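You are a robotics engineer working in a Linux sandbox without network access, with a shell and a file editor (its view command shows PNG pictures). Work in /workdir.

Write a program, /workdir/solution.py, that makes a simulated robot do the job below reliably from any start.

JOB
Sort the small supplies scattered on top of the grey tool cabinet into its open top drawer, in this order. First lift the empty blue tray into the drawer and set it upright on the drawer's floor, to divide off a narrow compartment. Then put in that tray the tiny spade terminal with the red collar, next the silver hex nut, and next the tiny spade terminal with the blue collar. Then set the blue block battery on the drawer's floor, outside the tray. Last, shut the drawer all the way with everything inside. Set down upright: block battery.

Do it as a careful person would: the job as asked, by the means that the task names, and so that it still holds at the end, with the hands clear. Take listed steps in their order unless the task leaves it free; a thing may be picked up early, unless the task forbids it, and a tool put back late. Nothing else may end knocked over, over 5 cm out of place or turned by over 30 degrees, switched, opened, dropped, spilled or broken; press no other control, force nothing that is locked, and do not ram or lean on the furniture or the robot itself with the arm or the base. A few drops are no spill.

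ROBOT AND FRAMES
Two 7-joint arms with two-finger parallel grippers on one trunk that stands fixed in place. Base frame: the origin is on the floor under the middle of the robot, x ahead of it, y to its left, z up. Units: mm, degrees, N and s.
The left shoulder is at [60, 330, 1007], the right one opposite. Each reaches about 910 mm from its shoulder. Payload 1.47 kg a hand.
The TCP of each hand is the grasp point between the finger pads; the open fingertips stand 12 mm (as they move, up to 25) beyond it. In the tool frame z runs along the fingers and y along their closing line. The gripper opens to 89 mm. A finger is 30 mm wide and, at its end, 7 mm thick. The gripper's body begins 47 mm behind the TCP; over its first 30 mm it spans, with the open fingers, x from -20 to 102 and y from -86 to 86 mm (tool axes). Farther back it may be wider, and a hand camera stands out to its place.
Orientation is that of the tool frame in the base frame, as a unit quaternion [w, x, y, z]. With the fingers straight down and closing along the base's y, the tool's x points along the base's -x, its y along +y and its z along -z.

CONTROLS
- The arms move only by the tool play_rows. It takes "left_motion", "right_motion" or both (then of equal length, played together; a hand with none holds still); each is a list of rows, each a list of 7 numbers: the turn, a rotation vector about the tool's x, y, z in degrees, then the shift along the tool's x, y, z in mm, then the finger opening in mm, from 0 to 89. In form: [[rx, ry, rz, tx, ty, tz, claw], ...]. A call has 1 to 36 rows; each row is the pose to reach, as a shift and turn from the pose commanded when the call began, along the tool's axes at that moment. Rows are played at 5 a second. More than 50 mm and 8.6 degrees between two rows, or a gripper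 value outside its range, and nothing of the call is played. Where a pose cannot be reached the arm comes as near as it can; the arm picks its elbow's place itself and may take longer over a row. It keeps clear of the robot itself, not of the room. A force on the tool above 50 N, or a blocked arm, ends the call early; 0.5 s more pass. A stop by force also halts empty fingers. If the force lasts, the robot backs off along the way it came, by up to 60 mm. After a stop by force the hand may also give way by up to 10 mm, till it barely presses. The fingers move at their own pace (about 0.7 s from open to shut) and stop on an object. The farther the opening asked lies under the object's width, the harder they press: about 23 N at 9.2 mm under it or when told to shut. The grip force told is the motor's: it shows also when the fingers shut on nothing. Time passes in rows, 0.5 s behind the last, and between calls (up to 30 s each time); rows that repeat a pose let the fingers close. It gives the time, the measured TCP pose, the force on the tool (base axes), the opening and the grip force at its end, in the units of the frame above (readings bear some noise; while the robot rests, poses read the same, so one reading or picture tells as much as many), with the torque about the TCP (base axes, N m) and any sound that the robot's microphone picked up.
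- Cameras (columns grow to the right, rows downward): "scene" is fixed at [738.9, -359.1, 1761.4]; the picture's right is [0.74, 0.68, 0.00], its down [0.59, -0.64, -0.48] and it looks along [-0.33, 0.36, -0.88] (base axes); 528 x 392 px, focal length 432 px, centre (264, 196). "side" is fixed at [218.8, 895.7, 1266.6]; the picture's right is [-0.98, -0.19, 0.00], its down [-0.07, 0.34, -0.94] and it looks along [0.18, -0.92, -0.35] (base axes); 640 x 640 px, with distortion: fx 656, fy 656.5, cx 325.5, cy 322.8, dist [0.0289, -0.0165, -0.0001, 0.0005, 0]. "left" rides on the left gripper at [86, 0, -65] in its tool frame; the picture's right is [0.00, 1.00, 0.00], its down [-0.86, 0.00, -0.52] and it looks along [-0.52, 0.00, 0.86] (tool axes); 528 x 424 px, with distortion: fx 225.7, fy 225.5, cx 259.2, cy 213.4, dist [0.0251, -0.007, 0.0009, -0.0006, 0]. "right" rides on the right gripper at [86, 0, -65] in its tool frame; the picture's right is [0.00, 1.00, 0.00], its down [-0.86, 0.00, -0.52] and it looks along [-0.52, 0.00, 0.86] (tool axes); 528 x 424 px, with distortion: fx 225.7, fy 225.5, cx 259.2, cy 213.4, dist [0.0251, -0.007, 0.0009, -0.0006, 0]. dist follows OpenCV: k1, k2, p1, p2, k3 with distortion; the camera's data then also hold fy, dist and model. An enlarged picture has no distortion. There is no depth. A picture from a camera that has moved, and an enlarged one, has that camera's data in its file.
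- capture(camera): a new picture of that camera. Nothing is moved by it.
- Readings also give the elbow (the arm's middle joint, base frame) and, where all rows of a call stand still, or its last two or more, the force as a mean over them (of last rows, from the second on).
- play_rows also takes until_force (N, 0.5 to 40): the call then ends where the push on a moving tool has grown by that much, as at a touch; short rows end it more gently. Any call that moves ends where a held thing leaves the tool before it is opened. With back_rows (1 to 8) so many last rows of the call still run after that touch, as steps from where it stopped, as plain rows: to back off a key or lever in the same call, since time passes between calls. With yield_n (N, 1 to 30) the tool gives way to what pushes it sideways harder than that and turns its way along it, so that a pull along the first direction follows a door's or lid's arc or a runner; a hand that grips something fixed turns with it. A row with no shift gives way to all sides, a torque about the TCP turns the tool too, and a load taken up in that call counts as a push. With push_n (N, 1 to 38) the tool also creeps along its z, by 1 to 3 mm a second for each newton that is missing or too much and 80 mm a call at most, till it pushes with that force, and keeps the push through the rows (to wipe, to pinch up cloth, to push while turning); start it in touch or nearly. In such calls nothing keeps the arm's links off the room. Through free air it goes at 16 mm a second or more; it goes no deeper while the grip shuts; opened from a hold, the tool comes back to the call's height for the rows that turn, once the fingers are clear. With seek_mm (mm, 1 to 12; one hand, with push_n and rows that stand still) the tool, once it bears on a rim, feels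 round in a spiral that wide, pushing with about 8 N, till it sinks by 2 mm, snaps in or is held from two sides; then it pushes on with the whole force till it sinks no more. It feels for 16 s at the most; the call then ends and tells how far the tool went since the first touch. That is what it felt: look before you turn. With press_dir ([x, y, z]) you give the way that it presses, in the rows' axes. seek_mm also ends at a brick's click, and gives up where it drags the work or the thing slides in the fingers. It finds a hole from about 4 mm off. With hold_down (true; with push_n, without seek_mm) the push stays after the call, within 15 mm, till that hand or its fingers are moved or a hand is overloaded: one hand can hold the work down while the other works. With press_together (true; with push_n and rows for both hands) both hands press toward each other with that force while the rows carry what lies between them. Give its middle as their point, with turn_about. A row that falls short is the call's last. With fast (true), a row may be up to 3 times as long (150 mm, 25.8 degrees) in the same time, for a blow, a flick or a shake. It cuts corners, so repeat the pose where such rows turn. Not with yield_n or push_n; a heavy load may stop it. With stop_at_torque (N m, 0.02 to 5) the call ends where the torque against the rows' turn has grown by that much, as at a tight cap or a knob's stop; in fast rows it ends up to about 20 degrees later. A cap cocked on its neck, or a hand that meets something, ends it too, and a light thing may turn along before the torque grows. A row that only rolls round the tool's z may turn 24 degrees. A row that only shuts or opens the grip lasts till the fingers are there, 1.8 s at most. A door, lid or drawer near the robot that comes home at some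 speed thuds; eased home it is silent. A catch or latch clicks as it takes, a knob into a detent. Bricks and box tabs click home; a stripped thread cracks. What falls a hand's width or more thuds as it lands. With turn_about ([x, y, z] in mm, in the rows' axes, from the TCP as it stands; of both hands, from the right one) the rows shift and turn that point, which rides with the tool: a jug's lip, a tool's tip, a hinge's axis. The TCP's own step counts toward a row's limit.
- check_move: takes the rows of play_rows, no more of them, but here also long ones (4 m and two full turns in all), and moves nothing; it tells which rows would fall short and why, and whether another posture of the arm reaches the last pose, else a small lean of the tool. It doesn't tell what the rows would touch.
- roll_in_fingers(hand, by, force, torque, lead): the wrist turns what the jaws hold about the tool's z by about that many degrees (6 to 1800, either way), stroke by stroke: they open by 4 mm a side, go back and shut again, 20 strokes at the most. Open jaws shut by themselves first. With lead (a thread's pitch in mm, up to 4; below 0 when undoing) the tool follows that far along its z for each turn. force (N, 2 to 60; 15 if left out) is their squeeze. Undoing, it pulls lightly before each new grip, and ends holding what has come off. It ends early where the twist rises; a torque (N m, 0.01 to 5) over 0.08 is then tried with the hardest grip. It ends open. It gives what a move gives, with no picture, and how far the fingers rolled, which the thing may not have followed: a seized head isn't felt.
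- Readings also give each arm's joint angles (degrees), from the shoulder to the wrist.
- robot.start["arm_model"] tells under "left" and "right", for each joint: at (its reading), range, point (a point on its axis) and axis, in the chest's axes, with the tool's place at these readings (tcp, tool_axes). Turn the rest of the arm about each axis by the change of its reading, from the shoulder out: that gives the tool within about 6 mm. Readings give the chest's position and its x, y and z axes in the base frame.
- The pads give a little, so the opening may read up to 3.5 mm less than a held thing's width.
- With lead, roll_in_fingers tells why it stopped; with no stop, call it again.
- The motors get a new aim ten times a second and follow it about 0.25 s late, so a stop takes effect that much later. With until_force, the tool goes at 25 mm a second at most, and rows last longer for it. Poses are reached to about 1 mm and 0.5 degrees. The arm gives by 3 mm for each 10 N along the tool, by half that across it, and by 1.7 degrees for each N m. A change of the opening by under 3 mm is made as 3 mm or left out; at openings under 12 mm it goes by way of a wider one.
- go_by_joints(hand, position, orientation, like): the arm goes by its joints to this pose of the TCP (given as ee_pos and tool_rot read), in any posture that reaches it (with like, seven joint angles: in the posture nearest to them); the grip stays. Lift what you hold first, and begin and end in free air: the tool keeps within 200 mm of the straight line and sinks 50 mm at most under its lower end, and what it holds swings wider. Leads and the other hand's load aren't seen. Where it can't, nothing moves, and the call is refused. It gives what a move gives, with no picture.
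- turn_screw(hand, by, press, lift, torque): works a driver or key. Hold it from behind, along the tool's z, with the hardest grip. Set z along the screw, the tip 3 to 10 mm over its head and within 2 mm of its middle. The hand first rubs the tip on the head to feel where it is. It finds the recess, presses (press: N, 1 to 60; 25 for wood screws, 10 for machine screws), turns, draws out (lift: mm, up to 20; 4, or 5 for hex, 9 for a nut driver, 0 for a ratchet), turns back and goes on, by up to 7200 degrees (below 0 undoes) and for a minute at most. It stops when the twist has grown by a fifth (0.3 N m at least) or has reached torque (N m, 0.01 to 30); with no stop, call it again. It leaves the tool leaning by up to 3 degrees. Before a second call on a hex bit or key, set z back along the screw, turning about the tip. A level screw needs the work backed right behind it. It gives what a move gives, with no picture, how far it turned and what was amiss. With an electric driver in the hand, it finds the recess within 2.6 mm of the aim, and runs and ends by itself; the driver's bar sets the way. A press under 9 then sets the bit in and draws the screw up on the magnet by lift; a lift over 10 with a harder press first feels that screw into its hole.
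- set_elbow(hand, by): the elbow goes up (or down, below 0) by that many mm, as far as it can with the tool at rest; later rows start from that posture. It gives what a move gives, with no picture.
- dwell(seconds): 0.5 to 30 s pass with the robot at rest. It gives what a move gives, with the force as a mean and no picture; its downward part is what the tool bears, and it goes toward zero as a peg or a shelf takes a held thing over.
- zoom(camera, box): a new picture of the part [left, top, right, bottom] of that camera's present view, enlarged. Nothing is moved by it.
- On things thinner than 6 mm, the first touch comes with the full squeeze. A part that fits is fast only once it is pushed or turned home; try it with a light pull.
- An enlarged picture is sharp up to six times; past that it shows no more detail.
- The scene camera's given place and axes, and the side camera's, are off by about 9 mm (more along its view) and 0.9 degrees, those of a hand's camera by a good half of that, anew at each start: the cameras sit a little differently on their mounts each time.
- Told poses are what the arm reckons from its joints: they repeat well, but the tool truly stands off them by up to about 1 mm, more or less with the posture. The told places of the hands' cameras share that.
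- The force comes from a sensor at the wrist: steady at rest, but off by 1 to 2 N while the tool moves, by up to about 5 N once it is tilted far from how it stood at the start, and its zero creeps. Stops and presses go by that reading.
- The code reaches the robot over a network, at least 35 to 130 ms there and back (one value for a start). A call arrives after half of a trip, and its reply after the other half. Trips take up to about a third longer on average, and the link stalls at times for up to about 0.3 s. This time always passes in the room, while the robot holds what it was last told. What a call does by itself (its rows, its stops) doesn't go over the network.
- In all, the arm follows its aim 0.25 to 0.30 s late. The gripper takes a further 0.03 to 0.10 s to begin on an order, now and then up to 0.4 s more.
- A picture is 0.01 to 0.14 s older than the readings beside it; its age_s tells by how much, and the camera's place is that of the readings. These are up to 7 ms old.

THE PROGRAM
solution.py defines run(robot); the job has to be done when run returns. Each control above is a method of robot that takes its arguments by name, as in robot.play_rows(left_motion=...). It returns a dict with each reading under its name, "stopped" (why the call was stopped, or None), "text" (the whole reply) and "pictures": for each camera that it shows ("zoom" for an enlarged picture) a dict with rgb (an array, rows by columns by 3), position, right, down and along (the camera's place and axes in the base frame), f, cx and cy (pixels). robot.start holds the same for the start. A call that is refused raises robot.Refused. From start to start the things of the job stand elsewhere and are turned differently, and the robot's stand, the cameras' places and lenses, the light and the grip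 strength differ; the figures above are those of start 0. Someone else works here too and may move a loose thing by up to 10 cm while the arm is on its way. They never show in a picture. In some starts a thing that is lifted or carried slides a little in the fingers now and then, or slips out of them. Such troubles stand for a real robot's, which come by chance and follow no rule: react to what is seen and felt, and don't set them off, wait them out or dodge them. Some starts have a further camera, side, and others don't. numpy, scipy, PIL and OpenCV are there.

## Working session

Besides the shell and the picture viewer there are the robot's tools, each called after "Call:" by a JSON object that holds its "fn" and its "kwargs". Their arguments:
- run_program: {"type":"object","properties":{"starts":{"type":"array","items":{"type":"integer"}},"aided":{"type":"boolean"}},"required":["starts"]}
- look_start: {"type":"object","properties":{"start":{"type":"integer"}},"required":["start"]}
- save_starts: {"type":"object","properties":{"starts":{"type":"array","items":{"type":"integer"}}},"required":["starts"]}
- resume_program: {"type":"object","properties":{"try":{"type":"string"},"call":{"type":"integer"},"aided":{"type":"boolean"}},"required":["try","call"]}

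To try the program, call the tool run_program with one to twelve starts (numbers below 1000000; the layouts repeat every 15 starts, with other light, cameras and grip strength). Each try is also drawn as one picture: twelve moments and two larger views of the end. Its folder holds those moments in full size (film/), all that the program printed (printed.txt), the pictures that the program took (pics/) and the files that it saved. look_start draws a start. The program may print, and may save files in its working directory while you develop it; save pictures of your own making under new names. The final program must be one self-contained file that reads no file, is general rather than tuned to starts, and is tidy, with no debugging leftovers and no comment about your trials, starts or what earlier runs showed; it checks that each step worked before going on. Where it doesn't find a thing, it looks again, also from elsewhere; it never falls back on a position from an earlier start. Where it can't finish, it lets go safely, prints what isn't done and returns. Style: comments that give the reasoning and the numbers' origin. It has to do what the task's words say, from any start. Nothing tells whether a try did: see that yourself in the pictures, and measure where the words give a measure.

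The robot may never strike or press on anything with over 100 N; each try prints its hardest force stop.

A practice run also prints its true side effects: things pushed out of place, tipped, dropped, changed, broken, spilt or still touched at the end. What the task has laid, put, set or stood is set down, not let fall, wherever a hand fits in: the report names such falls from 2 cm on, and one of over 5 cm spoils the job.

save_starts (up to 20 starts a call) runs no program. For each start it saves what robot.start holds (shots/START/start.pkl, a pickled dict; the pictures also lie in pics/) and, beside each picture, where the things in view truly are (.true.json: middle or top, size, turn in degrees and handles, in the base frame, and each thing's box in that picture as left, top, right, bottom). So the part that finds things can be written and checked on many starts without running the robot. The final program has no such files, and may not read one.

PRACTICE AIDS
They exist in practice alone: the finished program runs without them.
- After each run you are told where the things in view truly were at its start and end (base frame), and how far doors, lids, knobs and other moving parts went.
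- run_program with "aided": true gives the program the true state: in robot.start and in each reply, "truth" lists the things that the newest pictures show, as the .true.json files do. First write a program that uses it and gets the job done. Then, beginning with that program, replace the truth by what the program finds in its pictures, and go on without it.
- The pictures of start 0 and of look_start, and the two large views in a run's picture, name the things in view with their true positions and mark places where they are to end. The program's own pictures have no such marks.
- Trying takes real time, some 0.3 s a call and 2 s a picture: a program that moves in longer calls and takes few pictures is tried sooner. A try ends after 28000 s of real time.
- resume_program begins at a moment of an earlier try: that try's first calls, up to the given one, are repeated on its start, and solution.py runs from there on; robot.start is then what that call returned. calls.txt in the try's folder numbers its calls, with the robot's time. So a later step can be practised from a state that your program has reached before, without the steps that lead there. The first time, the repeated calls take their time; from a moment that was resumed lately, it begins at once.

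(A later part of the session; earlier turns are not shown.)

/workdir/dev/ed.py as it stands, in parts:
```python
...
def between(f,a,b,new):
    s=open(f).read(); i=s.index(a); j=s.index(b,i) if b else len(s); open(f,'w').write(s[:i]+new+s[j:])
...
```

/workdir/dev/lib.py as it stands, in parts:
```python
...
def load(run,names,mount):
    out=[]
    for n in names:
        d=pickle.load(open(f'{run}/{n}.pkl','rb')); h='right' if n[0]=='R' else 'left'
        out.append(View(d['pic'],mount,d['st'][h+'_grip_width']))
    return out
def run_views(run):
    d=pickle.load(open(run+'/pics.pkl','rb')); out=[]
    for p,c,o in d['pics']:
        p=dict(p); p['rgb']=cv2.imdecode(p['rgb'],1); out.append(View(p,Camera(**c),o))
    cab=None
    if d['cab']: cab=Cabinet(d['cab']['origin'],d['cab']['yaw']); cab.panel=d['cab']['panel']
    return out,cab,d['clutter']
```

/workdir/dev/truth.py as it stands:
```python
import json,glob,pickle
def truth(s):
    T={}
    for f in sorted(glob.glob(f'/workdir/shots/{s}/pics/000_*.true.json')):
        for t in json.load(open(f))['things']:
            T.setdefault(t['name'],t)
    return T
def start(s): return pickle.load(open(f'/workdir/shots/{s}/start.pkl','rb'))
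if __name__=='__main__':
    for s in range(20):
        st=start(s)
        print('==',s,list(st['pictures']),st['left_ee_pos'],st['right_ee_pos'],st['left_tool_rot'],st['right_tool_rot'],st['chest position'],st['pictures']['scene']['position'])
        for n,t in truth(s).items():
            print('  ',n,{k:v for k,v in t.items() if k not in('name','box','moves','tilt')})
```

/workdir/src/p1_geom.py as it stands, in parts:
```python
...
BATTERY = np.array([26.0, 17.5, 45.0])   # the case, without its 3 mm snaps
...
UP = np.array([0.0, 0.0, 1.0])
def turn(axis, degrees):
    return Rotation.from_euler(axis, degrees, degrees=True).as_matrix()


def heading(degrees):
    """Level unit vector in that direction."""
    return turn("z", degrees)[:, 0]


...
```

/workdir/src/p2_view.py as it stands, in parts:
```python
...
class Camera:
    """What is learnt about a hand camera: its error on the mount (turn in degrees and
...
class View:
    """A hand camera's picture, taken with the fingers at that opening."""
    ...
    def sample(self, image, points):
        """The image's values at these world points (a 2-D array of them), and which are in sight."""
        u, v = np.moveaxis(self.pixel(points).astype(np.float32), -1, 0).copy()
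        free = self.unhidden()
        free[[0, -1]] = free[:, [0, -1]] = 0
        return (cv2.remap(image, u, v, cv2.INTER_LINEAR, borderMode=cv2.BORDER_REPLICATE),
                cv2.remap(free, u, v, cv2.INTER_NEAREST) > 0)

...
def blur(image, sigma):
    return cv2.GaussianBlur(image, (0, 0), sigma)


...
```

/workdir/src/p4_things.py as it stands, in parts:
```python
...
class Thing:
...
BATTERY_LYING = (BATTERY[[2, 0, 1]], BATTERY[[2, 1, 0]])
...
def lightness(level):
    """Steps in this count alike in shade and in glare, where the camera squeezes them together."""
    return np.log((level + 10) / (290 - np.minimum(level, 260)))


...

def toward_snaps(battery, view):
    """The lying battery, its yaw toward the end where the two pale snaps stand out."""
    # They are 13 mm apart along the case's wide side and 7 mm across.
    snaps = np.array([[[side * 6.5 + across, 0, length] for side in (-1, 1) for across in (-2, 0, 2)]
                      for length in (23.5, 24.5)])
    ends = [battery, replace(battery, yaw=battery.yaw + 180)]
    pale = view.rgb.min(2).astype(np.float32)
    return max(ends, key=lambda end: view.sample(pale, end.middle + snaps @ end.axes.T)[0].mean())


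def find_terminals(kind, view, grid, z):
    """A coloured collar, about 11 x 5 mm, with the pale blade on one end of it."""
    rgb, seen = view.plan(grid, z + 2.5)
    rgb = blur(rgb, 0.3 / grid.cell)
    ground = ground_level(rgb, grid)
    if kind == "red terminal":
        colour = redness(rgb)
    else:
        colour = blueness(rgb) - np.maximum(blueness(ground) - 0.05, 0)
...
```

View /workdir/dev/v.png

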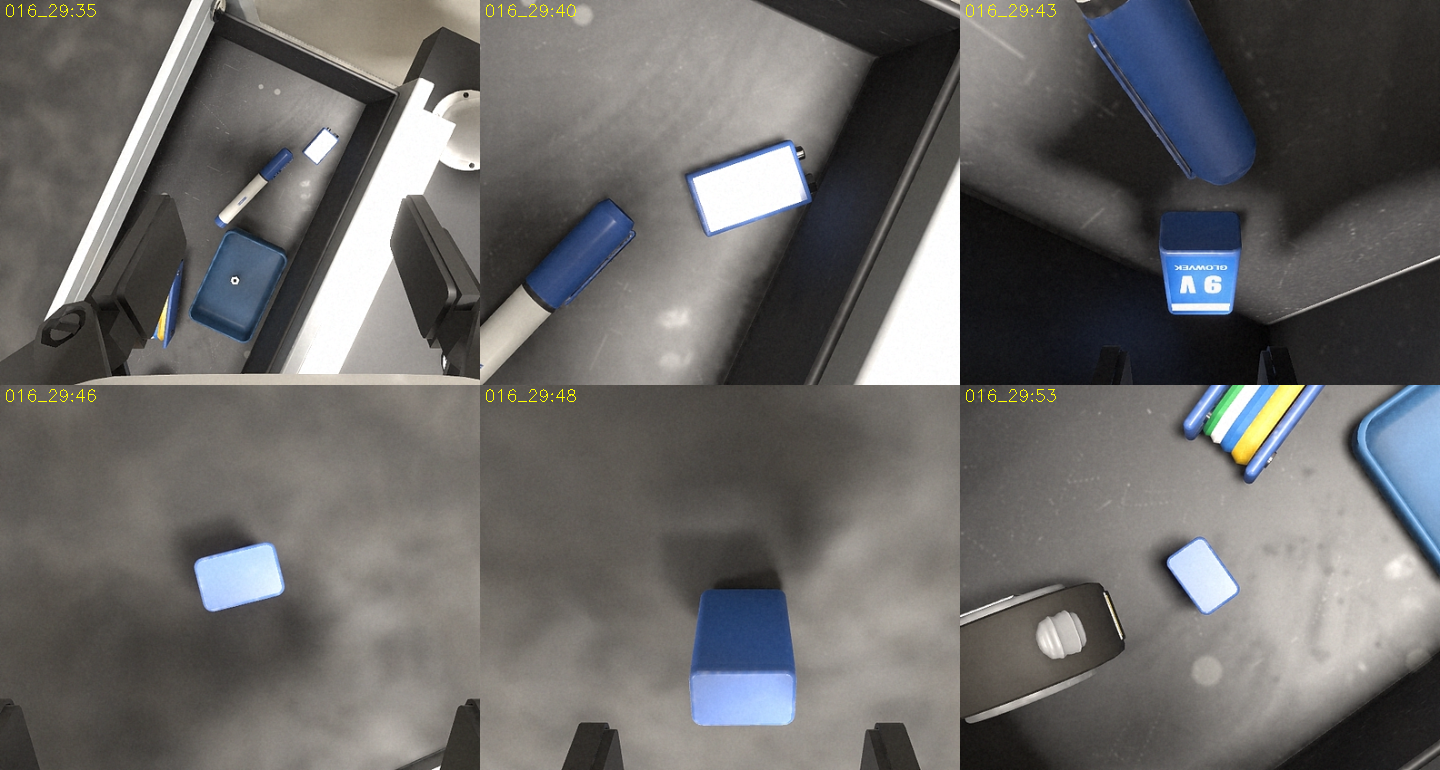

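```bash
cd /workdir && cat dev/lib.py dev/t_sight.py dev/pm.py; grep -n "h18\|h26" runs/01[1-6]*/log.txt | grep "> sight \[battery" | cut -c1-200
```

```text
import sys,glob,pickle,time
sys.path.insert(0,'/workdir/dev')
from truth import truth
exec(''.join(open(f).read() for f in sorted(glob.glob('/workdir/src/p*.py'))))
def load(run,names,mount):
    out=[]
    for n in names:
        d=pickle.load(open(f'{run}/{n}.pkl','rb')); h='right' if n[0]=='R' else 'left'
        out.append(View(d['pic'],mount,d['st'][h+'_grip_width']))
    return out
def run_views(run):
    d=pickle.load(open(run+'/pics.pkl','rb')); out=[]
    for p,c,o in d['pics']:
        p=dict(p); p['rgb']=cv2.imdecode(p['rgb'],1); out.append(View(p,Camera(**c),o))
    cab=None
    if d['cab']: cab=Cabinet(d['cab']['origin'],d['cab']['yaw']); cab.panel=d['cab']['panel']
    return out,cab,d['clutter']
# replays every logged close look for a kind with the present detector
exec(open('/workdir/dev/lib.py').read())
import re,collections
kind=sys.argv[1]; R=collections.defaultdict(list)
for run in sys.argv[2:]:
    V,cab,cl=run_views(run); last=None; sv=[]
    for l in open(run+'/log.txt'):
        m=re.match(r'\s+view (\d+)',l)
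        if m: last=int(m[1])
        m=re.match(r'\s+> sight \[(.*?) (left|right) view(\d+) Thing\(([-\d.]+),([-\d.]+) z(\d+).*?\) (\d+)\] -> (.*)',l)
        if m and m[1]==kind:
            xy=np.array([float(m[4]),float(m[5])]); w=int(m[7]); z=float(m[6]); rad=w+{"tray":90,"battery":45}.get(kind,18)
            f=find(kind,V[last],Grid.around(xy,rad+10,0.25 if rad<40 else 0.5),z,lambda p:np.linalg.norm(p-xy)<w)
            old=re.search(r' s(-?[\d.]+)',m[8])
            R['top' if z>900 else 'drawer',w].append('%s:%d %s>%s'%(run[-2:],last,old[1] if old else '-','/'.join('%.2f'%t.score for t in f[:2]) or '-'))
for k in sorted(R): print(k,' | '.join(R[k]))
# usage: pm.py cols size run:idx ...
import sys,pickle,cv2,numpy as np
cols=int(sys.argv[1]); size=int(sys.argv[2]); ims=[]
for a in sys.argv[3:]:
    r,i=a.split(':'); n,s=r.split('_'); d=pickle.load(open(f'/workdir/runs/{n}_start{s}/pics.pkl','rb'))
    im=cv2.imdecode(d['pics'][int(i)][0]['rgb'],1)[...,::-1].copy()
    im=cv2.resize(im,(size,int(size*424/528))); cv2.putText(im,a,(4,16),0,0.55,(0,255,255),1); ims.append(im)
while len(ims)%cols: ims.append(np.zeros_like(ims[0]))
cv2.imwrite('/workdir/dev/v.png',np.vstack([np.hstack(ims[k:k+cols]) for k in range(0,len(ims),cols)]))
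runs/013_start17/log.txt:126:  > sight [battery left view28 Thing(331.0,184.6 z799 yaw42 s0.86 h45) 120] -> Thing(381.9,197.0 z799 yaw6 s0.75 h26) 1.3s
runs/013_start17/log.txt:130:  > sight [battery left view31 Thing(381.9,197.0 z799 yaw6 s0.75 h26) 15] -> Thing(381.2,197.0 z799 yaw7 s0.77 h26) 0.4s
runs/013_start20/log.txt:107:  > sight [battery left view21 Thing(319.7,201.1 z799 yaw48 s0.82 h45) 120] -> Thing(375.5,191.0 z799 yaw194 s0.67 h18) 1.2s
runs/013_start20/log.txt:111:  > sight [battery left view24 Thing(375.5,191.0 z799 yaw194 s0.67 h18) 15] -> Thing(374.7,190.6 z799 yaw194 s0.69 h18) 0.5s
runs/014_start19/log.txt:105:  > sight [battery left view21 Thing(583.0,11.6 z960 yaw41 s0.83 h45) 120] -> Thing(575.3,72.4 z960 yaw18 s0.77 h26) 0.3s
runs/014_start19/log.txt:109:  > sight [battery left view24 Thing(575.3,72.4 z960 yaw18 s0.77 h26) 15] -> Thing(575.3,72.4 z960 yaw18 s0.88 h26) 0.2s
runs/014_start19/log.txt:118:  > sight [battery left view26 Thing(575.3,72.4 z960 yaw18 s0.88 h26) 8] -> Thing(575.0,71.9 z960 yaw197 s0.70 h26) 0.3s
runs/014_start19/log.txt:148:  > sight [battery right view29 Thing(567.1,-12.2 z960 yaw209 s0.00 h26) 15] -> Thing(567.1,-12.8 z960 yaw208 s0.86 h26) 0.2s
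runs/014_start19/log.txt:156:  > sight [battery right view31 Thing(567.1,-12.8 z960 yaw208 s0.86 h26) 8] -> Thing(566.8,-13.0 z960 yaw28 s0.87 h26) 0.3s
runs/014_start20/log.txt:109:  > sight [battery right view21 Thing(471.5,-97.3 z960 yaw48 s0.80 h45) 120] -> Thing(534.3,-95.7 z960 yaw6 s0.60 h18) 0.6s
runs/014_start20/log.txt:113:  > sight [battery right view24 Thing(534.3,-95.7 z960 yaw6 s0.60 h18) 15] -> Thing(534.4,-95.8 z960 yaw4 s0.84 h18) 0.2s
runs/014_start20/log.txt:122:  > sight [battery right view26 Thing(534.4,-95.8 z960 yaw4 s0.84 h18) 8] -> Thing(535.1,-94.4 z960 yaw5 s0.59 h18) 0.3s
runs/014_start20/log.txt:149:  > sight [battery right view29 Thing(614.8,-105.0 z960 yaw203 s0.00 h18) 15] -> Thing(616.7,-104.9 z960 yaw203 s0.82 h18) 0.2s
runs/014_start20/log.txt:157:  > sight [battery right view31 Thing(616.7,-104.9 z960 yaw203 s0.82 h18) 8] -> Thing(617.0,-105.2 z960 yaw203 s0.78 h18) 0.2s
runs/014_start20/log.txt:182:  > sight [battery right view34 Thing(614.8,-105.0 z960 yaw203 s0.00 h18) 15] -> Thing(615.6,-104.5 z960 yaw203 s0.83 h18) 0.2s
runs/014_start20/log.txt:190:  > sight [battery right view36 Thing(615.6,-104.5 z960 yaw203 s0.83 h18) 8] -> Thing(615.5,-104.7 z960 yaw203 s0.84 h18) 0.2s
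runs/014_start20/log.txt:215:  > sight [battery right view39 Thing(614.8,-105.0 z960 yaw203 s0.00 h18) 15] -> Thing(615.5,-104.7 z960 yaw203 s0.81 h18) 0.2s
runs/014_start20/log.txt:223:  > sight [battery right view41 Thing(615.5,-104.7 z960 yaw203 s0.81 h18) 8] -> Thing(615.8,-104.3 z960 yaw203 s0.81 h18) 0.3s
runs/014_start20/log.txt:248:  > sight [battery right view44 Thing(614.8,-105.0 z960 yaw203 s0.00 h18) 15] -> Thing(615.0,-104.8 z960 yaw203 s0.82 h18) 0.2s
runs/014_start20/log.txt:256:  > sight [battery right view46 Thing(615.0,-104.8 z960 yaw203 s0.82 h18) 8] -> Thing(615.1,-105.0 z960 yaw203 s0.77 h18) 0.2s
runs/014_start20/log.txt:281:  > sight [battery right view49 Thing(614.8,-105.0 z960 yaw203 s0.00 h18) 15] -> Thing(614.3,-104.8 z960 yaw203 s0.83 h18) 0.2s
runs/014_start20/log.txt:289:  > sight [battery right view51 Thing(614.3,-104.8 z960 yaw203 s0.83 h18) 8] -> Thing(614.8,-104.5 z960 yaw203 s0.85 h18) 0.2s
runs/014_start20/log.txt:314:  > sight [battery right view54 Thing(614.8,-105.0 z960 yaw203 s0.00 h18) 15] -> Thing(614.7,-104.5 z960 yaw203 s0.80 h18) 0.2s
runs/014_start20/log.txt:322:  > sight [battery right view56 Thing(614.7,-104.5 z960 yaw203 s0.80 h18) 8] -> Thing(614.9,-104.5 z960 yaw203 s0.82 h18) 0.2s
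runs/014_start20/log.txt:347:  > sight [battery right view59 Thing(614.8,-105.0 z960 yaw203 s0.00 h18) 15] -> Thing(615.3,-104.5 z960 yaw203 s0.83 h18) 0.2s
runs/014_start20/log.txt:355:  > sight [battery right view61 Thing(615.3,-104.5 z960 yaw203 s0.83 h18) 8] -> Thing(615.4,-104.0 z960 yaw203 s0.79 h18) 0.2s
runs/014_start20/log.txt:380:  > sight [battery right view64 Thing(614.8,-105.0 z960 yaw203 s0.00 h18) 15] -> Thing(615.0,-104.9 z960 yaw203 s0.82 h18) 0.2s
runs/014_start20/log.txt:388:  > sight [battery right view66 Thing(615.0,-104.9 z960 yaw203 s0.82 h18) 8] -> Thing(615.4,-104.7 z960 yaw203 s0.84 h18) 0.2s
runs/014_start25/log.txt:106:  > sight [battery right view21 Thing(669.2,-160.2 z960 yaw-85 s0.86 h45) 15] -> Thing(659.9,-158.6 z960 yaw155 s0.81 h18) 0.2s
runs/014_start25/log.txt:115:  > sight [battery right view23 Thing(659.9,-158.6 z960 yaw155 s0.81 h18) 8] -> Thing(659.1,-157.7 z960 yaw155 s0.76 h18) 0.2s
runs/014_start26/log.txt:106:  > sight [battery left view21 Thing(473.2,178.5 z960 yaw9 s0.84 h45) 120] -> Thing(564.7,188.2 z960 yaw9 s0.61 h18) 0.4s
runs/014_start26/log.txt:110:  > sight [battery left view24 Thing(564.7,188.2 z960 yaw9 s0.61 h18) 15] -> Thing(564.4,188.4 z960 yaw8 s0.81 h18) 0.2s
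runs/014_start26/log.txt:119:  > sight [battery left view26 Thing(564.4,188.4 z960 yaw8 s0.81 h18) 8] -> Thing(564.6,188.1 z960 yaw188 s0.61 h18) 0.3s
runs/014_start26/log.txt:144:  > sight [battery left view29 Thing(563.6,50.8 z960 yaw152 s0.00 h18) 15] -> Thing(565.7,49.7 z960 yaw152 s0.81 h18) 0.2s
runs/014_start26/log.txt:152:  > sight [battery left view31 Thing(565.7,49.7 z960 yaw152 s0.81 h18) 8] -> Thing(565.8,50.4 z960 yaw152 s0.70 h18) 0.2s
runs/015_start22/log.txt:105:  > sight [battery left view21 Thing(316.6,149.0 z799 yaw84 s0.88 h45) 15] -> Thing(315.7,153.3 z799 yaw263 s0.85 h18) 0.3s
runs/015_start22/log.txt:118:  > sight [battery left view24 Thing(315.7,153.3 z799 yaw263 s0.85 h18) 8] -> Thing(316.1,153.3 z799 yaw81 s0.61 h18) 0.5s
runs/015_start22/log.txt:148:  > sight [battery left view27 Thing(315.7,153.3 z799 yaw263 s0.85 h18) 15] -> Thing(315.2,153.2 z799 yaw-83 s0.84 h18) 0.3s
runs/015_start22/log.txt:161:  > sight [battery left view30 Thing(315.2,153.2 z799 yaw-83 s0.84 h18) 8] -> Thing(315.7,153.6 z799 yaw-81 s0.48 h18) 0.3s
runs/015_start22/log.txt:176:  > sight [battery left view33 Thing(315.3,153.0 z799 yaw-83 s0.84 h18) 15] -> Thing(314.9,153.0 z799 yaw-85 s0.83 h18) 0.3s
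runs/015_start22/log.txt:189:  > sight [battery left view36 Thing(314.9,153.0 z799 yaw-85 s0.83 h18) 8] -> Thing(314.7,153.4 z799 yaw95 s0.63 h18) 0.6s
runs/015_start22/log.txt:218:  > sight [battery left view39 Thing(314.9,153.0 z799 yaw-85 s0.83 h18) 15] -> Thing(314.6,153.2 z799 yaw-85 s0.83 h18) 0.3s
runs/015_start22/log.txt:231:  > sight [battery left view42 Thing(314.6,153.2 z799 yaw-85 s0.83 h18) 8] -> Thing(315.1,154.0 z799 yaw-84 s0.42 h18) 0.3s
runs/015_start22/log.txt:261:  > sight [battery left view45 Thing(314.6,153.2 z799 yaw-85 s0.83 h18) 15] -> Thing(314.1,154.1 z799 yaw-85 s0.82 h18) 0.3s
runs/015_start22/log.txt:274:  > sight [battery left view48 Thing(314.1,154.1 z799 yaw-85 s0.82 h18) 8] -> Thing(313.9,154.4 z799 yaw94 s0.79 h18) 0.3s
runs/015_start22/log.txt:303:  > sight [battery left view51 Thing(314.1,154.1 z799 yaw-85 s0.82 h18) 15] -> Thing(314.9,150.0 z799 yaw-70 s0.78 h18) 0.3s
runs/015_start22/log.txt:316:  > sight [battery left view54 Thing(314.9,150.0 z799 yaw-70 s0.78 h18) 8] -> Thing(315.1,150.4 z799 yaw109 s0.63 h18) 0.4s
runs/015_start22/log.txt:346:  > sight [battery left view57 Thing(314.9,150.0 z799 yaw-70 s0.78 h18) 15] -> Thing(314.1,149.9 z799 yaw-71 s0.84 h18) 0.3s
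runs/015_start22/log.txt:359:  > sight [battery left view60 Thing(314.1,149.9 z799 yaw-71 s0.84 h18) 8] -> Thing(315.2,150.1 z799 yaw-70 s0.69 h18) 0.3s
runs/015_start22/log.txt:389:  > sight [battery left view63 Thing(314.1,149.9 z799 yaw-71 s0.84 h18) 15] -> Thing(313.9,149.2 z799 yaw-71 s0.79 h18) 0.3s
runs/015_start22/log.txt:402:  > sight [battery left view66 Thing(313.9,149.2 z799 yaw-71 s0.79 h18) 8] -> Thing(313.7,149.9 z799 yaw108 s0.73 h18) 0.8s
runs/015_start22/log.txt:431:  > sight [battery left view69 Thing(313.9,149.2 z799 yaw-71 s0.79 h18) 15] -> Thing(313.2,150.1 z799 yaw-72 s0.84 h18) 0.2s
runs/015_start22/log.txt:446:  > sight [battery right view72 Thing(313.2,150.1 z799 yaw-72 s0.84 h18) 8] -> Thing(314.4,151.2 z799 yaw108 s0.62 h18) 0.3s
runs/016_start20/log.txt:164:  > sight [battery left view30 Thing(321.4,209.5 z799 yaw49 s0.86 h45) 120] -> Thing(292.1,251.9 z799 yaw-69 s0.73 h18) 1.6s
runs/016_start20/log.txt:168:  > sight [battery left view33 Thing(292.1,251.9 z799 yaw-69 s0.73 h18) 15] -> Thing(292.4,252.4 z799 yaw-69 s0.80 h18) 0.2s
runs/016_start20/log.txt:181:  > sight [battery left view36 Thing(292.4,252.4 z799 yaw-69 s0.80 h18) 8] -> None 0.0s
runs/016_start20/log.txt:189:  > sight [battery left view38 Thing(292.4,252.4 z799 yaw-69 s0.80 h18) 15] -> Thing(292.5,251.4 z799 yaw-69 s0.83 h18) 0.2s
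runs/016_start20/log.txt:202:  > sight [battery left view41 Thing(292.5,251.4 z799 yaw-69 s0.83 h18) 8] -> None 0.0s
runs/016_start20/log.txt:210:  > sight [battery left view43 Thing(292.5,251.4 z799 yaw-69 s0.83 h18) 15] -> Thing(292.6,251.4 z799 yaw-69 s0.84 h18) 0.3s
runs/016_start20/log.txt:223:  > sight [battery left view46 Thing(292.6,251.4 z799 yaw-69 s0.84 h18) 8] -> None 0.3s
runs/016_start20/log.txt:231:  > sight [battery left view48 Thing(292.6,251.4 z799 yaw-69 s0.84 h18) 15] -> Thing(292.2,252.2 z799 yaw-69 s0.81 h18) 0.2s
runs/016_start20/log.txt:244:  > sight [battery left view51 Thing(292.2,252.2 z799 yaw-69 s0.81 h18) 8] -> None 0.0s
runs/016_start20/log.txt:253:  > sight [battery left view53 Thing(292.2,252.2 z799 yaw-69 s0.81 h18) 15] -> Thing(292.5,252.1 z799 yaw-69 s0.82 h18) 0.2s
runs/016_start20/log.txt:266:  > sight [battery left view56 Thing(292.5,252.1 z799 yaw-69 s0.82 h18) 8] -> None 0.0s
runs/016_start20/log.txt:275:  > sight [battery left view58 Thing(292.5,252.1 z799 yaw-69 s0.82 h18) 15] -> Thing(292.5,252.5 z799 yaw-69 s0.80 h18) 0.1s
runs/016_start20/log.txt:288:  > sight [battery left view61 Thing(292.5,252.5 z799 yaw-69 s0.80 h18) 8] -> None 0.0s
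runs/016_start20/log.txt:297:  > sight [battery left view63 Thing(292.5,252.5 z799 yaw-69 s0.80 h18) 15] -> Thing(292.3,252.4 z799 yaw-69 s0.79 h18) 0.1s
runs/016_start20/log.txt:310:  > sight [battery left view66 Thing(292.3,252.4 z799 yaw-69 s0.79 h18) 8] -> None 0.3s
runs/016_start20/log.txt:319:  > sight [battery left view68 Thing(292.3,252.4 z799 yaw-69 s0.79 h18) 15] -> Thing(292.2,252.3 z799 yaw-69 s0.75 h18) 0.1s
runs/016_start20/log.txt:332:  > sight [battery left view71 Thing(292.2,252.3 z799 yaw-69 s0.75 h18) 8] -> None 0.0s
runs/016_start20/log.txt:341:  > sight [battery left view73 Thing(292.2,252.3 z799 yaw-69 s0.75 h18) 15] -> Thing(292.1,252.0 z799 yaw-69 s0.78 h18) 0.1s
runs/016_start20/log.txt:354:  > sight [battery left view76 Thing(292.1,252.0 z799 yaw-69 s0.78 h18) 8] -> None 0.0s
runs/016_start29/log.txt:162:  > sight [battery left view30 Thing(313.8,-247.7 z799 yaw-9 s0.85 h45) 120] -> Thing(265.3,-210.6 z799 yaw73 s0.69 h18) 0.6s
runs/016_start29/log.txt:166:  > sight [battery left view33 Thing(265.3,-210.6 z799 yaw73 s0.69 h18) 15] -> Thing(264.9,-210.2 z799 yaw73 s0.81 h18) 0.4s
runs/016_start29/log.txt:179:  > sight [battery left view36 Thing(264.9,-210.2 z799 yaw73 s0.81 h18) 8] -> Thing(264.5,-211.5 z799 yaw254 s0.51 h18) 0.4s
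runs/016_start29/log.txt:208:  > sight [battery left view39 Thing(264.9,-210.2 z799 yaw73 s0.81 h18) 15] -> Thing(257.2,-216.7 z799 yaw43 s0.71 h18) 0.5s
runs/016_start29/log.txt:221:  > sight [battery left view42 Thing(257.2,-216.7 z799 yaw43 s0.71 h18) 8] -> Thing(256.8,-218.0 z799 yaw223 s0.75 h18) 0.4s
```

```bash
cd /workdir && cat > dev/t_snaps.py <<'EOF'
# collects the close views from above of batteries (lying or standing), with the truth
exec(open('/workdir/dev/lib.py').read())
import re
items=[]
for run in sorted(glob.glob('/workdir/runs/01[0-9]_*')):
    try: V,cab,cl=run_views(run); D=pickle.load(open(run+'/pics.pkl','rb'))
    except Exception as e: continue
    last=None; seen=[]
    for l in open(run+'/log.txt'):
        m=re.match(r'\s+view (\d+)',l)
        if m: last=int(m[1])
        m=re.match(r'\s+> sight \[battery (left|right) view(\d+) Thing.*?\) (15)\] -> Thing\(([-\d.]+),([-\d.]+) z(\d+) yaw([-\d]+) s([-\d.]+) h(\d+)',l)
        if m:
            xy=np.array([float(m[4]),float(m[5])]); h=int(m[9])
            if any(np.linalg.norm(xy-s)<4 for s in seen): continue
            seen.append(xy)
            size={45:BATTERY,18:BATTERY_LYING[0],26:BATTERY_LYING[1]}[h]
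            tr=[t for t in (D['pics'][last][0].get('truth') or []) if t['name']=='block battery']
            items.append((run[-11:],last,(D['pics'][last][0],D['pics'][last][1],D['pics'][last][2]),(xy,float(m[6]),float(m[7]),size),tr[0] if tr else None))
pickle.dump(items,open('/workdir/dev/bat.pkl','wb'))
for it in items: print(it[0],it[1],it[3][0],it[3][2],it[3][3][2], it[4] and {k:v for k,v in it[4].items() if k not in('box','name','size','centre')})
EOF
python3 dev/t_snaps.py | cut -c1-200
```

```text
010_start17 38 [ 502.  -200.4] 42.0 45.0 {'yaw': 42.0, 'tilt': 0, 'foot_top_z': [960.0, 1008.0]}
010_start17 43 [322.7 204.7] 2.0 45.0 {'yaw': -180.0, 'tilt': 0, 'foot_top_z': [799.0, 847.0]}
010_start18 38 [467.5  17.6] -16.0 45.0 {'yaw': -16.0, 'tilt': 0, 'foot_top_z': [960.0, 1008.0]}
010_start18 43 [316.5 199.5] 89.0 45.0 {'yaw': 90.0, 'tilt': 0, 'foot_top_z': [799.0, 847.0]}
010_start21 38 [ 563.7 -181.2] 32.0 45.0 {'yaw': 32.0, 'tilt': 0, 'foot_top_z': [960.0, 1008.0]}
010_start21 43 [324.6 201.7] 1.0 45.0 {'yaw': -180.0, 'tilt': 0, 'foot_top_z': [799.0, 847.0]}
010_start22 38 [ 473.9 -217.8] 84.0 45.0 {'yaw': 83.0, 'tilt': 0, 'foot_top_z': [960.0, 1008.0]}
010_start22 43 [321.8 151.9] 0.0 45.0 {'yaw': 180.0, 'tilt': 0, 'foot_top_z': [799.0, 847.0]}
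010_start23 46 [ 539.2 -220.7] 4.0 45.0 {'yaw': -176.0, 'tilt': 0, 'foot_top_z': [960.0, 1008.0]}
010_start23 51 [322.6 193.1] 88.0 45.0 {'yaw': -90.0, 'tilt': 0, 'foot_top_z': [799.0, 847.0]}
010_start24 38 [482.2  42.6] -53.0 45.0 {'yaw': 127.0, 'tilt': 0, 'foot_top_z': [960.0, 1008.0]}
010_start24 43 [318.1 203.9] 89.0 45.0 {'yaw': -90.0, 'tilt': 0, 'foot_top_z': [799.0, 847.0]}
010_start25 41 [ 710.3 -242. ] -85.0 45.0 {'yaw': 95.0, 'tilt': 0, 'foot_top_z': [960.0, 1008.0]}
010_start25 46 [316.6 203.5] 89.0 45.0 {'yaw': 90.0, 'tilt': 0, 'foot_top_z': [799.0, 847.0]}
010_start26 38 [549.2 172.8] 9.0 45.0 {'yaw': 9.0, 'tilt': 0, 'foot_top_z': [960.0, 1008.0]}
010_start26 43 [314.9 198.1] 89.0 45.0 {'yaw': 90.0, 'tilt': 0, 'foot_top_z': [799.0, 847.0]}
010_start27 38 [683.1 -40.2] 66.0 45.0 {'yaw': -114.0, 'tilt': 0, 'foot_top_z': [960.0, 1008.0]}
010_start27 43 [327.3 204.7] 89.0 45.0 {'yaw': -90.0, 'tilt': 0, 'foot_top_z': [799.0, 847.0]}
010_start28 45 [ 722.1 -112. ] 73.0 45.0 {'yaw': 73.0, 'tilt': 0, 'foot_top_z': [960.0, 1008.0]}
010_start28 50 [307.4 205.5] 89.0 45.0 {'yaw': 90.0, 'tilt': 0, 'foot_top_z': [799.0, 847.0]}
010_start29 38 [756.2 -33.8] -9.0 45.0 {'yaw': 171.0, 'tilt': 0, 'foot_top_z': [960.0, 1008.0]}
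010_start29 43 [ 319.4 -241.8] -90.0 45.0 {'yaw': 90.0, 'tilt': 0, 'foot_top_z': [799.0, 847.0]}
012_start18 69 [467.9  17.6] -16.0 45.0 {'yaw': -16.0, 'tilt': 0, 'foot_top_z': [960.0, 1008.0]}
012_start19 50 [ 698.6 -105.8] 41.0 45.0 {'yaw': 41.0, 'tilt': 0, 'foot_top_z': [960.0, 1008.0]}
012_start19 55 [499.7  72.1] 68.0 45.0 {'yaw': 68.0, 'tilt': 0, 'foot_top_z': [960.0, 1008.0]}
012_start19 64 [313.2 153.9] 89.0 45.0 {'yaw': 90.0, 'tilt': 0, 'foot_top_z': [799.0, 847.0]}
013_start17 24 [ 502.2 -200.7] 42.0 45.0 {'yaw': 42.0, 'tilt': 0, 'foot_top_z': [960.0, 1008.0]}
013_start17 32 [381.2 197. ] 7.0 26.0 {'yaw': 36.0, 'tilt': 90, 'foot_top_z': [799.0, 825.0]}
013_start20 17 [ 469.9 -184.4] 48.0 45.0 {'yaw': 48.0, 'tilt': 0, 'foot_top_z': [960.0, 1008.0]}
013_start20 25 [374.7 190.6] 194.0 17.5 {'yaw': -76.0, 'tilt': 90, 'foot_top_z': [799.0, 816.0]}
013_start22 17 [ 474.3 -218.2] 84.0 45.0 {'yaw': 83.0, 'tilt': 0, 'foot_top_z': [960.0, 1008.0]}
013_start25 17 [ 710.1 -241.8] -85.0 45.0 {'yaw': 95.0, 'tilt': 0, 'foot_top_z': [960.0, 1008.0]}
013_start26 17 [549.4 172.9] 9.0 45.0 {'yaw': 9.0, 'tilt': 0, 'foot_top_z': [960.0, 1008.0]}
013_start26 22 [364.8 196.5] 2.0 45.0 {'yaw': 1.0, 'tilt': 0, 'foot_top_z': [799.0, 847.0]}
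014_start19 17 [ 698.4 -105.9] 41.0 45.0 {'yaw': 41.0, 'tilt': 0, 'foot_top_z': [960.0, 1008.0]}
014_start19 25 [575.3  72.4] 18.0 26.0 {'yaw': -70.0, 'tilt': 90, 'foot_top_z': [960.0, 986.0]}
014_start19 30 [567.1 -12.8] 208.0 26.0 {'yaw': -152.0, 'tilt': 90, 'foot_top_z': [960.0, 986.0]}
014_start19 42 [321.4 156.7] 89.0 45.0 {'yaw': -90.0, 'tilt': 0, 'foot_top_z': [799.0, 847.0]}
014_start20 17 [ 470.  -184.9] 48.0 45.0 {'yaw': 48.0, 'tilt': 0, 'foot_top_z': [960.0, 1008.0]}
014_start20 25 [534.4 -95.8] 4.0 17.5 {'yaw': 95.0, 'tilt': 90, 'foot_top_z': [960.0, 977.0]}
014_start20 30 [ 616.7 -104.9] 203.0 17.5 {'yaw': -67.0, 'tilt': 90, 'foot_top_z': [960.0, 977.0]}
014_start25 17 [ 710.2 -241.9] -85.0 45.0 {'yaw': 95.0, 'tilt': 0, 'foot_top_z': [960.0, 1008.0]}
014_start25 22 [ 659.9 -158.6] 155.0 17.5 {'yaw': 66.0, 'tilt': 90, 'foot_top_z': [960.0, 977.0]}
014_start25 27 [599.6 -56.2] 20.0 45.0 {'yaw': -160.0, 'tilt': 0, 'foot_top_z': [960.0, 1008.0]}
014_start25 34 [311.8 199.2] 89.0 45.0 {'yaw': -90.0, 'tilt': 0, 'foot_top_z': [799.0, 847.0]}
014_start26 17 [549.3 173.2] 9.0 45.0 {'yaw': 9.0, 'tilt': 0, 'foot_top_z': [960.0, 1008.0]}
014_start26 25 [564.4 188.4] 8.0 17.5 {'yaw': 98.0, 'tilt': 90, 'foot_top_z': [960.0, 977.0]}
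014_start26 30 [565.7  49.7] 152.0 17.5 {'yaw': -118.0, 'tilt': 90, 'foot_top_z': [960.0, 977.0]}
014_start26 35 [544.6  50.8] -0.0 45.0 {'yaw': 0.0, 'tilt': 0, 'foot_top_z': [960.0, 1008.0]}
014_start26 42 [314.6 198.7] 89.0 45.0 {'yaw': 90.0, 'tilt': 0, 'foot_top_z': [799.0, 847.0]}
015_start17 24 [ 502.5 -201.1] 41.0 45.0 {'yaw': 42.0, 'tilt': 0, 'foot_top_z': [960.0, 1008.0]}
015_start17 29 [303.4 208.8] -87.0 45.0 {'yaw': 94.0, 'tilt': 0, 'foot_top_z': [799.0, 847.0]}
015_start20 17 [ 470.1 -184.7] 49.0 45.0 {'yaw': 48.0, 'tilt': 0, 'foot_top_z': [960.0, 1008.0]}
015_start22 17 [ 474.  -218.1] 84.0 45.0 {'yaw': 83.0, 'tilt': 0, 'foot_top_z': [960.0, 1008.0]}
015_start22 22 [315.7 153.3] 263.0 17.5 {'yaw': 172.0, 'tilt': 90, 'foot_top_z': [799.0, 816.0]}
015_start22 64 [313.9 149.2] -71.0 17.5 {'yaw': -161.0, 'tilt': 90, 'foot_top_z': [799.0, 816.0]}
015_start28 17 [ 722.3 -111.9] 73.0 45.0 {'yaw': 73.0, 'tilt': 0, 'foot_top_z': [960.0, 1008.0]}
015_start28 22 [309.5 204. ] -85.0 45.0 {'yaw': 96.0, 'tilt': 0, 'foot_top_z': [799.0, 847.0]}
016_start20 26 [ 469.8 -184.7] 49.0 45.0 {'yaw': 48.0, 'tilt': 0, 'foot_top_z': [960.0, 1008.0]}
016_start20 34 [292.4 252.4] -69.0 17.5 {'yaw': -159.0, 'tilt': 90, 'foot_top_z': [799.0, 816.0]}
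016_start22 26 [ 474.  -217.8] 84.0 45.0 {'yaw': 83.0, 'tilt': 0, 'foot_top_z': [960.0, 1008.0]}
016_start22 31 [320.7 148.2] 0.0 45.0 {'yaw': 180.0, 'tilt': 0, 'foot_top_z': [799.0, 847.0]}
016_start29 26 [756.  -33.6] -9.0 45.0 {'yaw': 171.0, 'tilt': 0, 'foot_top_z': [960.0, 1008.0]}
016_start29 34 [ 264.9 -210.2] 73.0 17.5 {'yaw': 164.0, 'tilt': 90, 'foot_top_z': [799.0, 816.0]}
016_start29 40 [ 257.2 -216.7] 43.0 17.5 {'yaw': 134.0, 'tilt': 90, 'foot_top_z': [799.0, 816.0]}
016_start29 46 [517.8 121.9] 80.0 45.0 {'yaw': 80.0, 'tilt': 180, 'foot_top_z': [960.0, 1009.0]}
016_start29 53 [316.3 149. ] 1.0 45.0 {'yaw': 0.0, 'tilt': 180, 'foot_top_z': [799.0, 847.0]}
```

```bash
cd /workdir && cat > dev/t_snaps2.py <<'EOF'
exec(open('/workdir/dev/lib.py').read())
items=pickle.load(open('/workdir/dev/bat.pkl','rb'))
def mk(it):
    p,c,o=it[2]; p=dict(p); p['rgb']=cv2.imdecode(p['rgb'],1); return View(p,Camera(**c),o), Thing(*it[3])
if __name__=='__main__':
    ly=[];st=[]
    for it in items:
        v,t=mk(it)
        if t.toppled:
            a,b=np.meshgrid(np.arange(-35,35,0.25),np.arange(-22,22,0.25))
            P=t.middle+a[...,None]*heading(t.yaw)+b[...,None]*heading(t.yaw+90)
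            im=v.sample(v.rgb,P)[0][...,::-1].copy(); cv2.putText(im,'%s:%d'%(it[0],it[1]),(2,12),0,0.4,(0,255,255),1); ly.append(im)
        else:
            a,b=np.meshgrid(np.arange(-17.5,17.5,0.25),np.arange(-11,11,0.25))
            P=t.middle+24.5*UP+a[...,None]*heading(t.yaw)+b[...,None]*heading(t.yaw+90)
            st.append(v.sample(v.rgb,P)[0][...,::-1].copy())
    def grid(ims,cols):
        while len(ims)%cols: ims.append(np.zeros_like(ims[0]))
        return np.vstack([np.hstack(ims[k:k+cols]) for k in range(0,len(ims),cols)])
    cv2.imwrite('/workdir/dev/v.png',np.vstack([grid(ly,5),grid(st,10)]))
EOF
python3 dev/t_snaps2.py
```

```text
(no output)
```

View /workdir/dev/v.png

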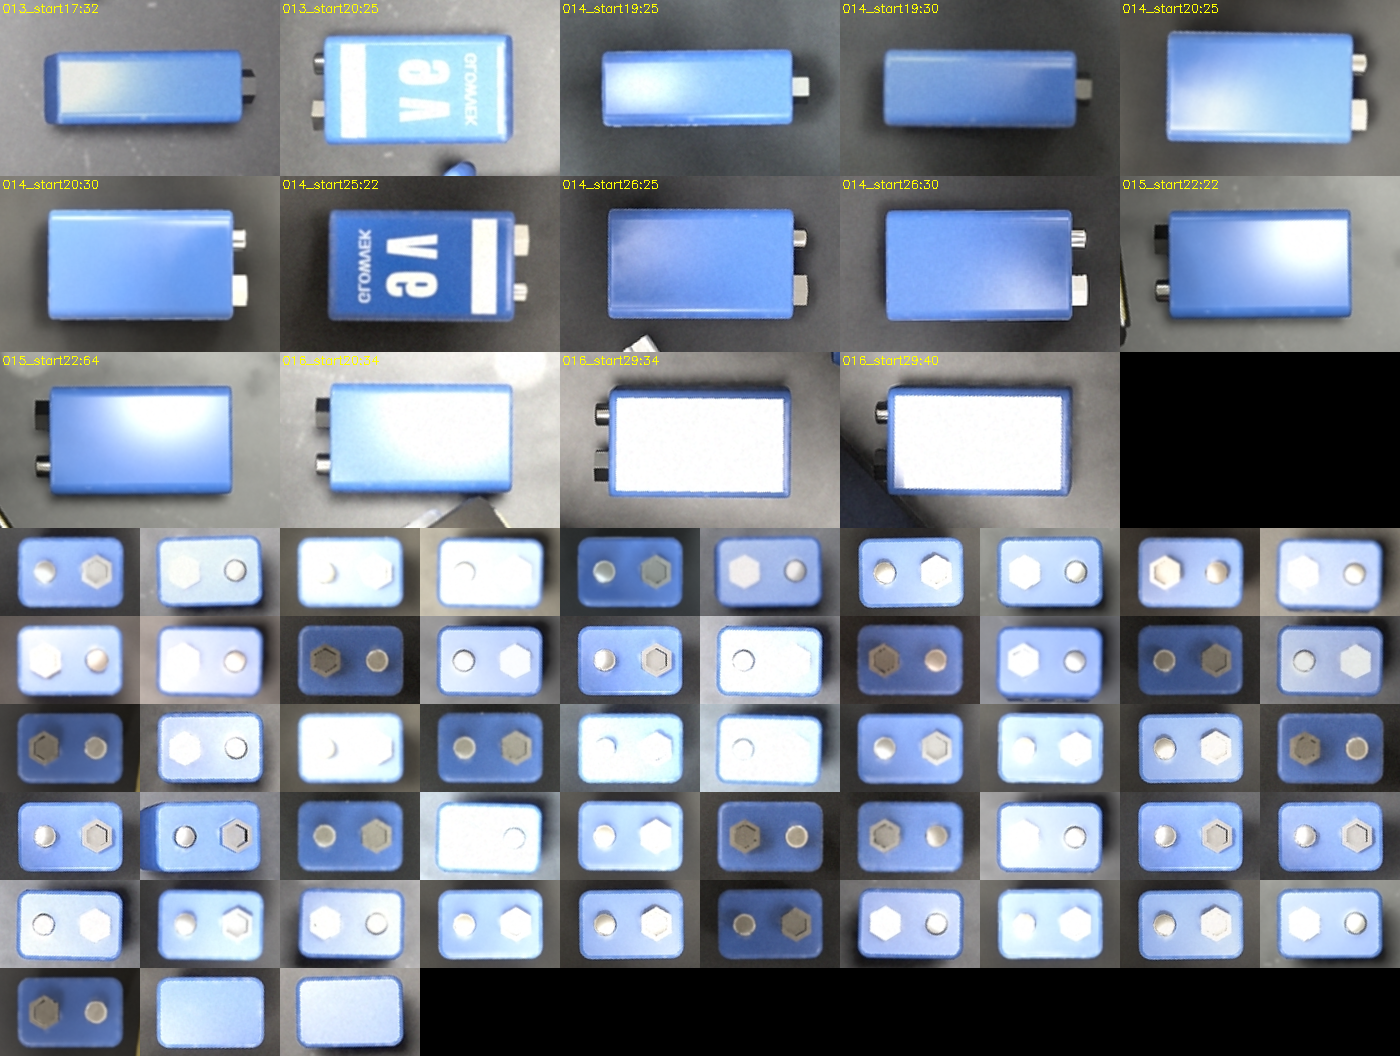

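```bash
cd /workdir && cat > /tmp/e.py <<'EOF'
exec(open('/workdir/dev/ed.py').read())
between(T,'def toward_snaps','def find_terminals','''def toward_snaps(battery, view):
    """The lying battery, its yaw toward the end where the snaps stand out by 3 mm.  They are pale
    or dark with what they mirror, but their edges always break up the plain ground there."""
    light = lightness(blur(view.rgb[..., 0].astype(np.float32), 0.7))
    half = battery.size[1] / 2 - 1.5
    along, across = np.meshgrid([23.7, 24.3, 24.9], np.arange(-half, half, 1.0), indexing="ij")

    def roughness(end):
        # The upper snap's axis lies about 7 mm under the top face.
        line = np.dstack([along, across, np.full_like(along, battery.size[2] / 2 - 7)])
        steps = np.diff(view.sample(light, end.middle + line @ turn("z", end.yaw).T)[0])
        return np.abs(steps - steps.mean(1, keepdims=True)).mean()

    return max(battery, replace(battery, yaw=battery.yaw + 180), key=roughness)


''')
EOF
cat dev/ed.py; python3 /tmp/e.py; cat > /tmp/t.py <<'EOF'
exec(open('/workdir/dev/t_snaps2.py').read().replace("__name__=='__main__'","False"))
src=open('/workdir/src/p4_things.py').read(); a=src.index('def toward_snaps'); b=src.index('def find_terminals')
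exec(src[a:b].replace('return max(battery, replace(battery, yaw=battery.yaw + 180), key=roughness)','return roughness(battery),roughness(replace(battery, yaw=battery.yaw + 180))'))
for it in items:
    v,t=mk(it)
    if t.toppled: print(it[0],it[1],np.round(toward_snaps(t,v),3))
EOF
python3 /tmp/t.py; grep -n "def find_terminals" -B6 src/p4_things.py
```

```text
def sub(f,a,b):
    s=open(f).read(); assert s.count(a)==1,(f,a,s.count(a)); open(f,'w').write(s.replace(a,b))
def between(f,a,b,new):
    s=open(f).read(); i=s.index(a); j=s.index(b,i) if b else len(s); open(f,'w').write(s[:i]+new+s[j:])
G,V,F,T,A,J=['/workdir/src/'+n for n in ('p1_geom.py','p2_view.py','p3_find.py','p4_things.py','p5_arm.py','p6_job.py')]
013_start17 32 [0.301 0.04 ]
013_start20 25 [0.032 0.338]
014_start19 25 [0.462 0.066]
014_start19 30 [0.302 0.049]
014_start20 25 [0.589 0.019]
014_start20 30 [0.565 0.041]
014_start25 22 [0.474 0.049]
014_start26 25 [0.51  0.035]
014_start26 30 [0.551 0.056]
015_start22 22 [0.025 0.45 ]
015_start22 64 [0.017 0.569]
016_start20 34 [0.04  0.563]
016_start29 34 [0.024 0.661]
016_start29 40 [0.039 0.465]
143-        steps = np.diff(view.sample(light, end.middle + line @ turn("z", end.yaw).T)[0])
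144-        return np.abs(steps - steps.mean(1, keepdims=True)).mean()
145-
146-    return max(battery, replace(battery, yaw=battery.yaw + 180), key=roughness)
147-
148-
149:def find_terminals(kind, view, grid, z):
```

```bash
cd /workdir && python3 dev/pm.py 3 480 016_20:33 016_20:34 016_20:36 016_20:37 016_20:42 016_20:47 && sed -n 168,184p runs/016_start20/log.txt | cut -c1-200
```

```text
  > sight [battery left view33 Thing(292.1,251.9 z799 yaw-69 s0.73 h18) 15] -> Thing(292.4,252.4 z799 yaw-69 s0.80 h18) 0.2s
  view 35 (425, 528) f279 [ 310.  253. 1171.]
  > sight [tray left view33 Thing(283.3,50.1 z799 yaw-90 s0.76 h22) 110] -> Thing(283.2,47.9 z799 yaw-90 s-0.66 h22) 0.5s
  > follow_tray [left view33] -> False 0.5s
  > locate [battery] -> [Thing(292.4,252.4 z799 yaw-69 s0.80 h18) view33] 2.7s
  > is_stowed [battery Thing(292.4,252.4 z799 yaw-69 s0.80 h18)] -> False 0.0s
  > plan_grasp [battery left Thing(292.4,252.4 z799 yaw-69 s0.80 h18) view33] -> Grasp(Pose(292.4,252.4,820.0 y21 p0 r0) o66 c48.4) 0.1s
  > plan_grasp [battery right Thing(292.4,252.4 z799 yaw-69 s0.80 h18) view33] -> Grasp(Pose(292.4,252.4,820.0 y21 p0 r0) o66 c48.5) 0.1s
108 t215.4 l 15  [292.3, 252.5, 1054.4] F [0.3, -0.1, 0.1] w 66.1 0.0 q3 14 q4 140 q7 27 ey 306 
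109 t223.3 l 36 uf4.0 [292.4, 251.8, 874.0] F [0.4, -0.1, 0.1] w 66.1 0.2 q3 21 q4 167 q7 26 ey 308 
110 t224.4 l 2 uf4.0 [292.5, 252.0, 865.1] F [0.3, 0.0, 0.4] w 66.1 0.0 q3 22 q4 168 q7 26 ey 308 
  view 36 (424, 528) f226 [373. 284. 931.]
  view 37 (425, 528) f482 [373. 284. 931.]
  > sight [battery left view36 Thing(292.4,252.4 z799 yaw-69 s0.80 h18) 8] -> None 0.0s
  ! pick_up [battery] Mishap('it is no longer where it was seen')
113 t227.4 l 10  [292.3, 252.2, 1054.9] F [0.4, -0.1, 0.0] w 66.1 0.1 q3 14 q4 140 q7 26 ey 302 
114 t230.1 l 10  [424.2, 393.6, 1297.7] F [0.3, -0.2, 0.0] w 88.8 0.0 q3 -0 q4 62 q7 0 ey 337 
```

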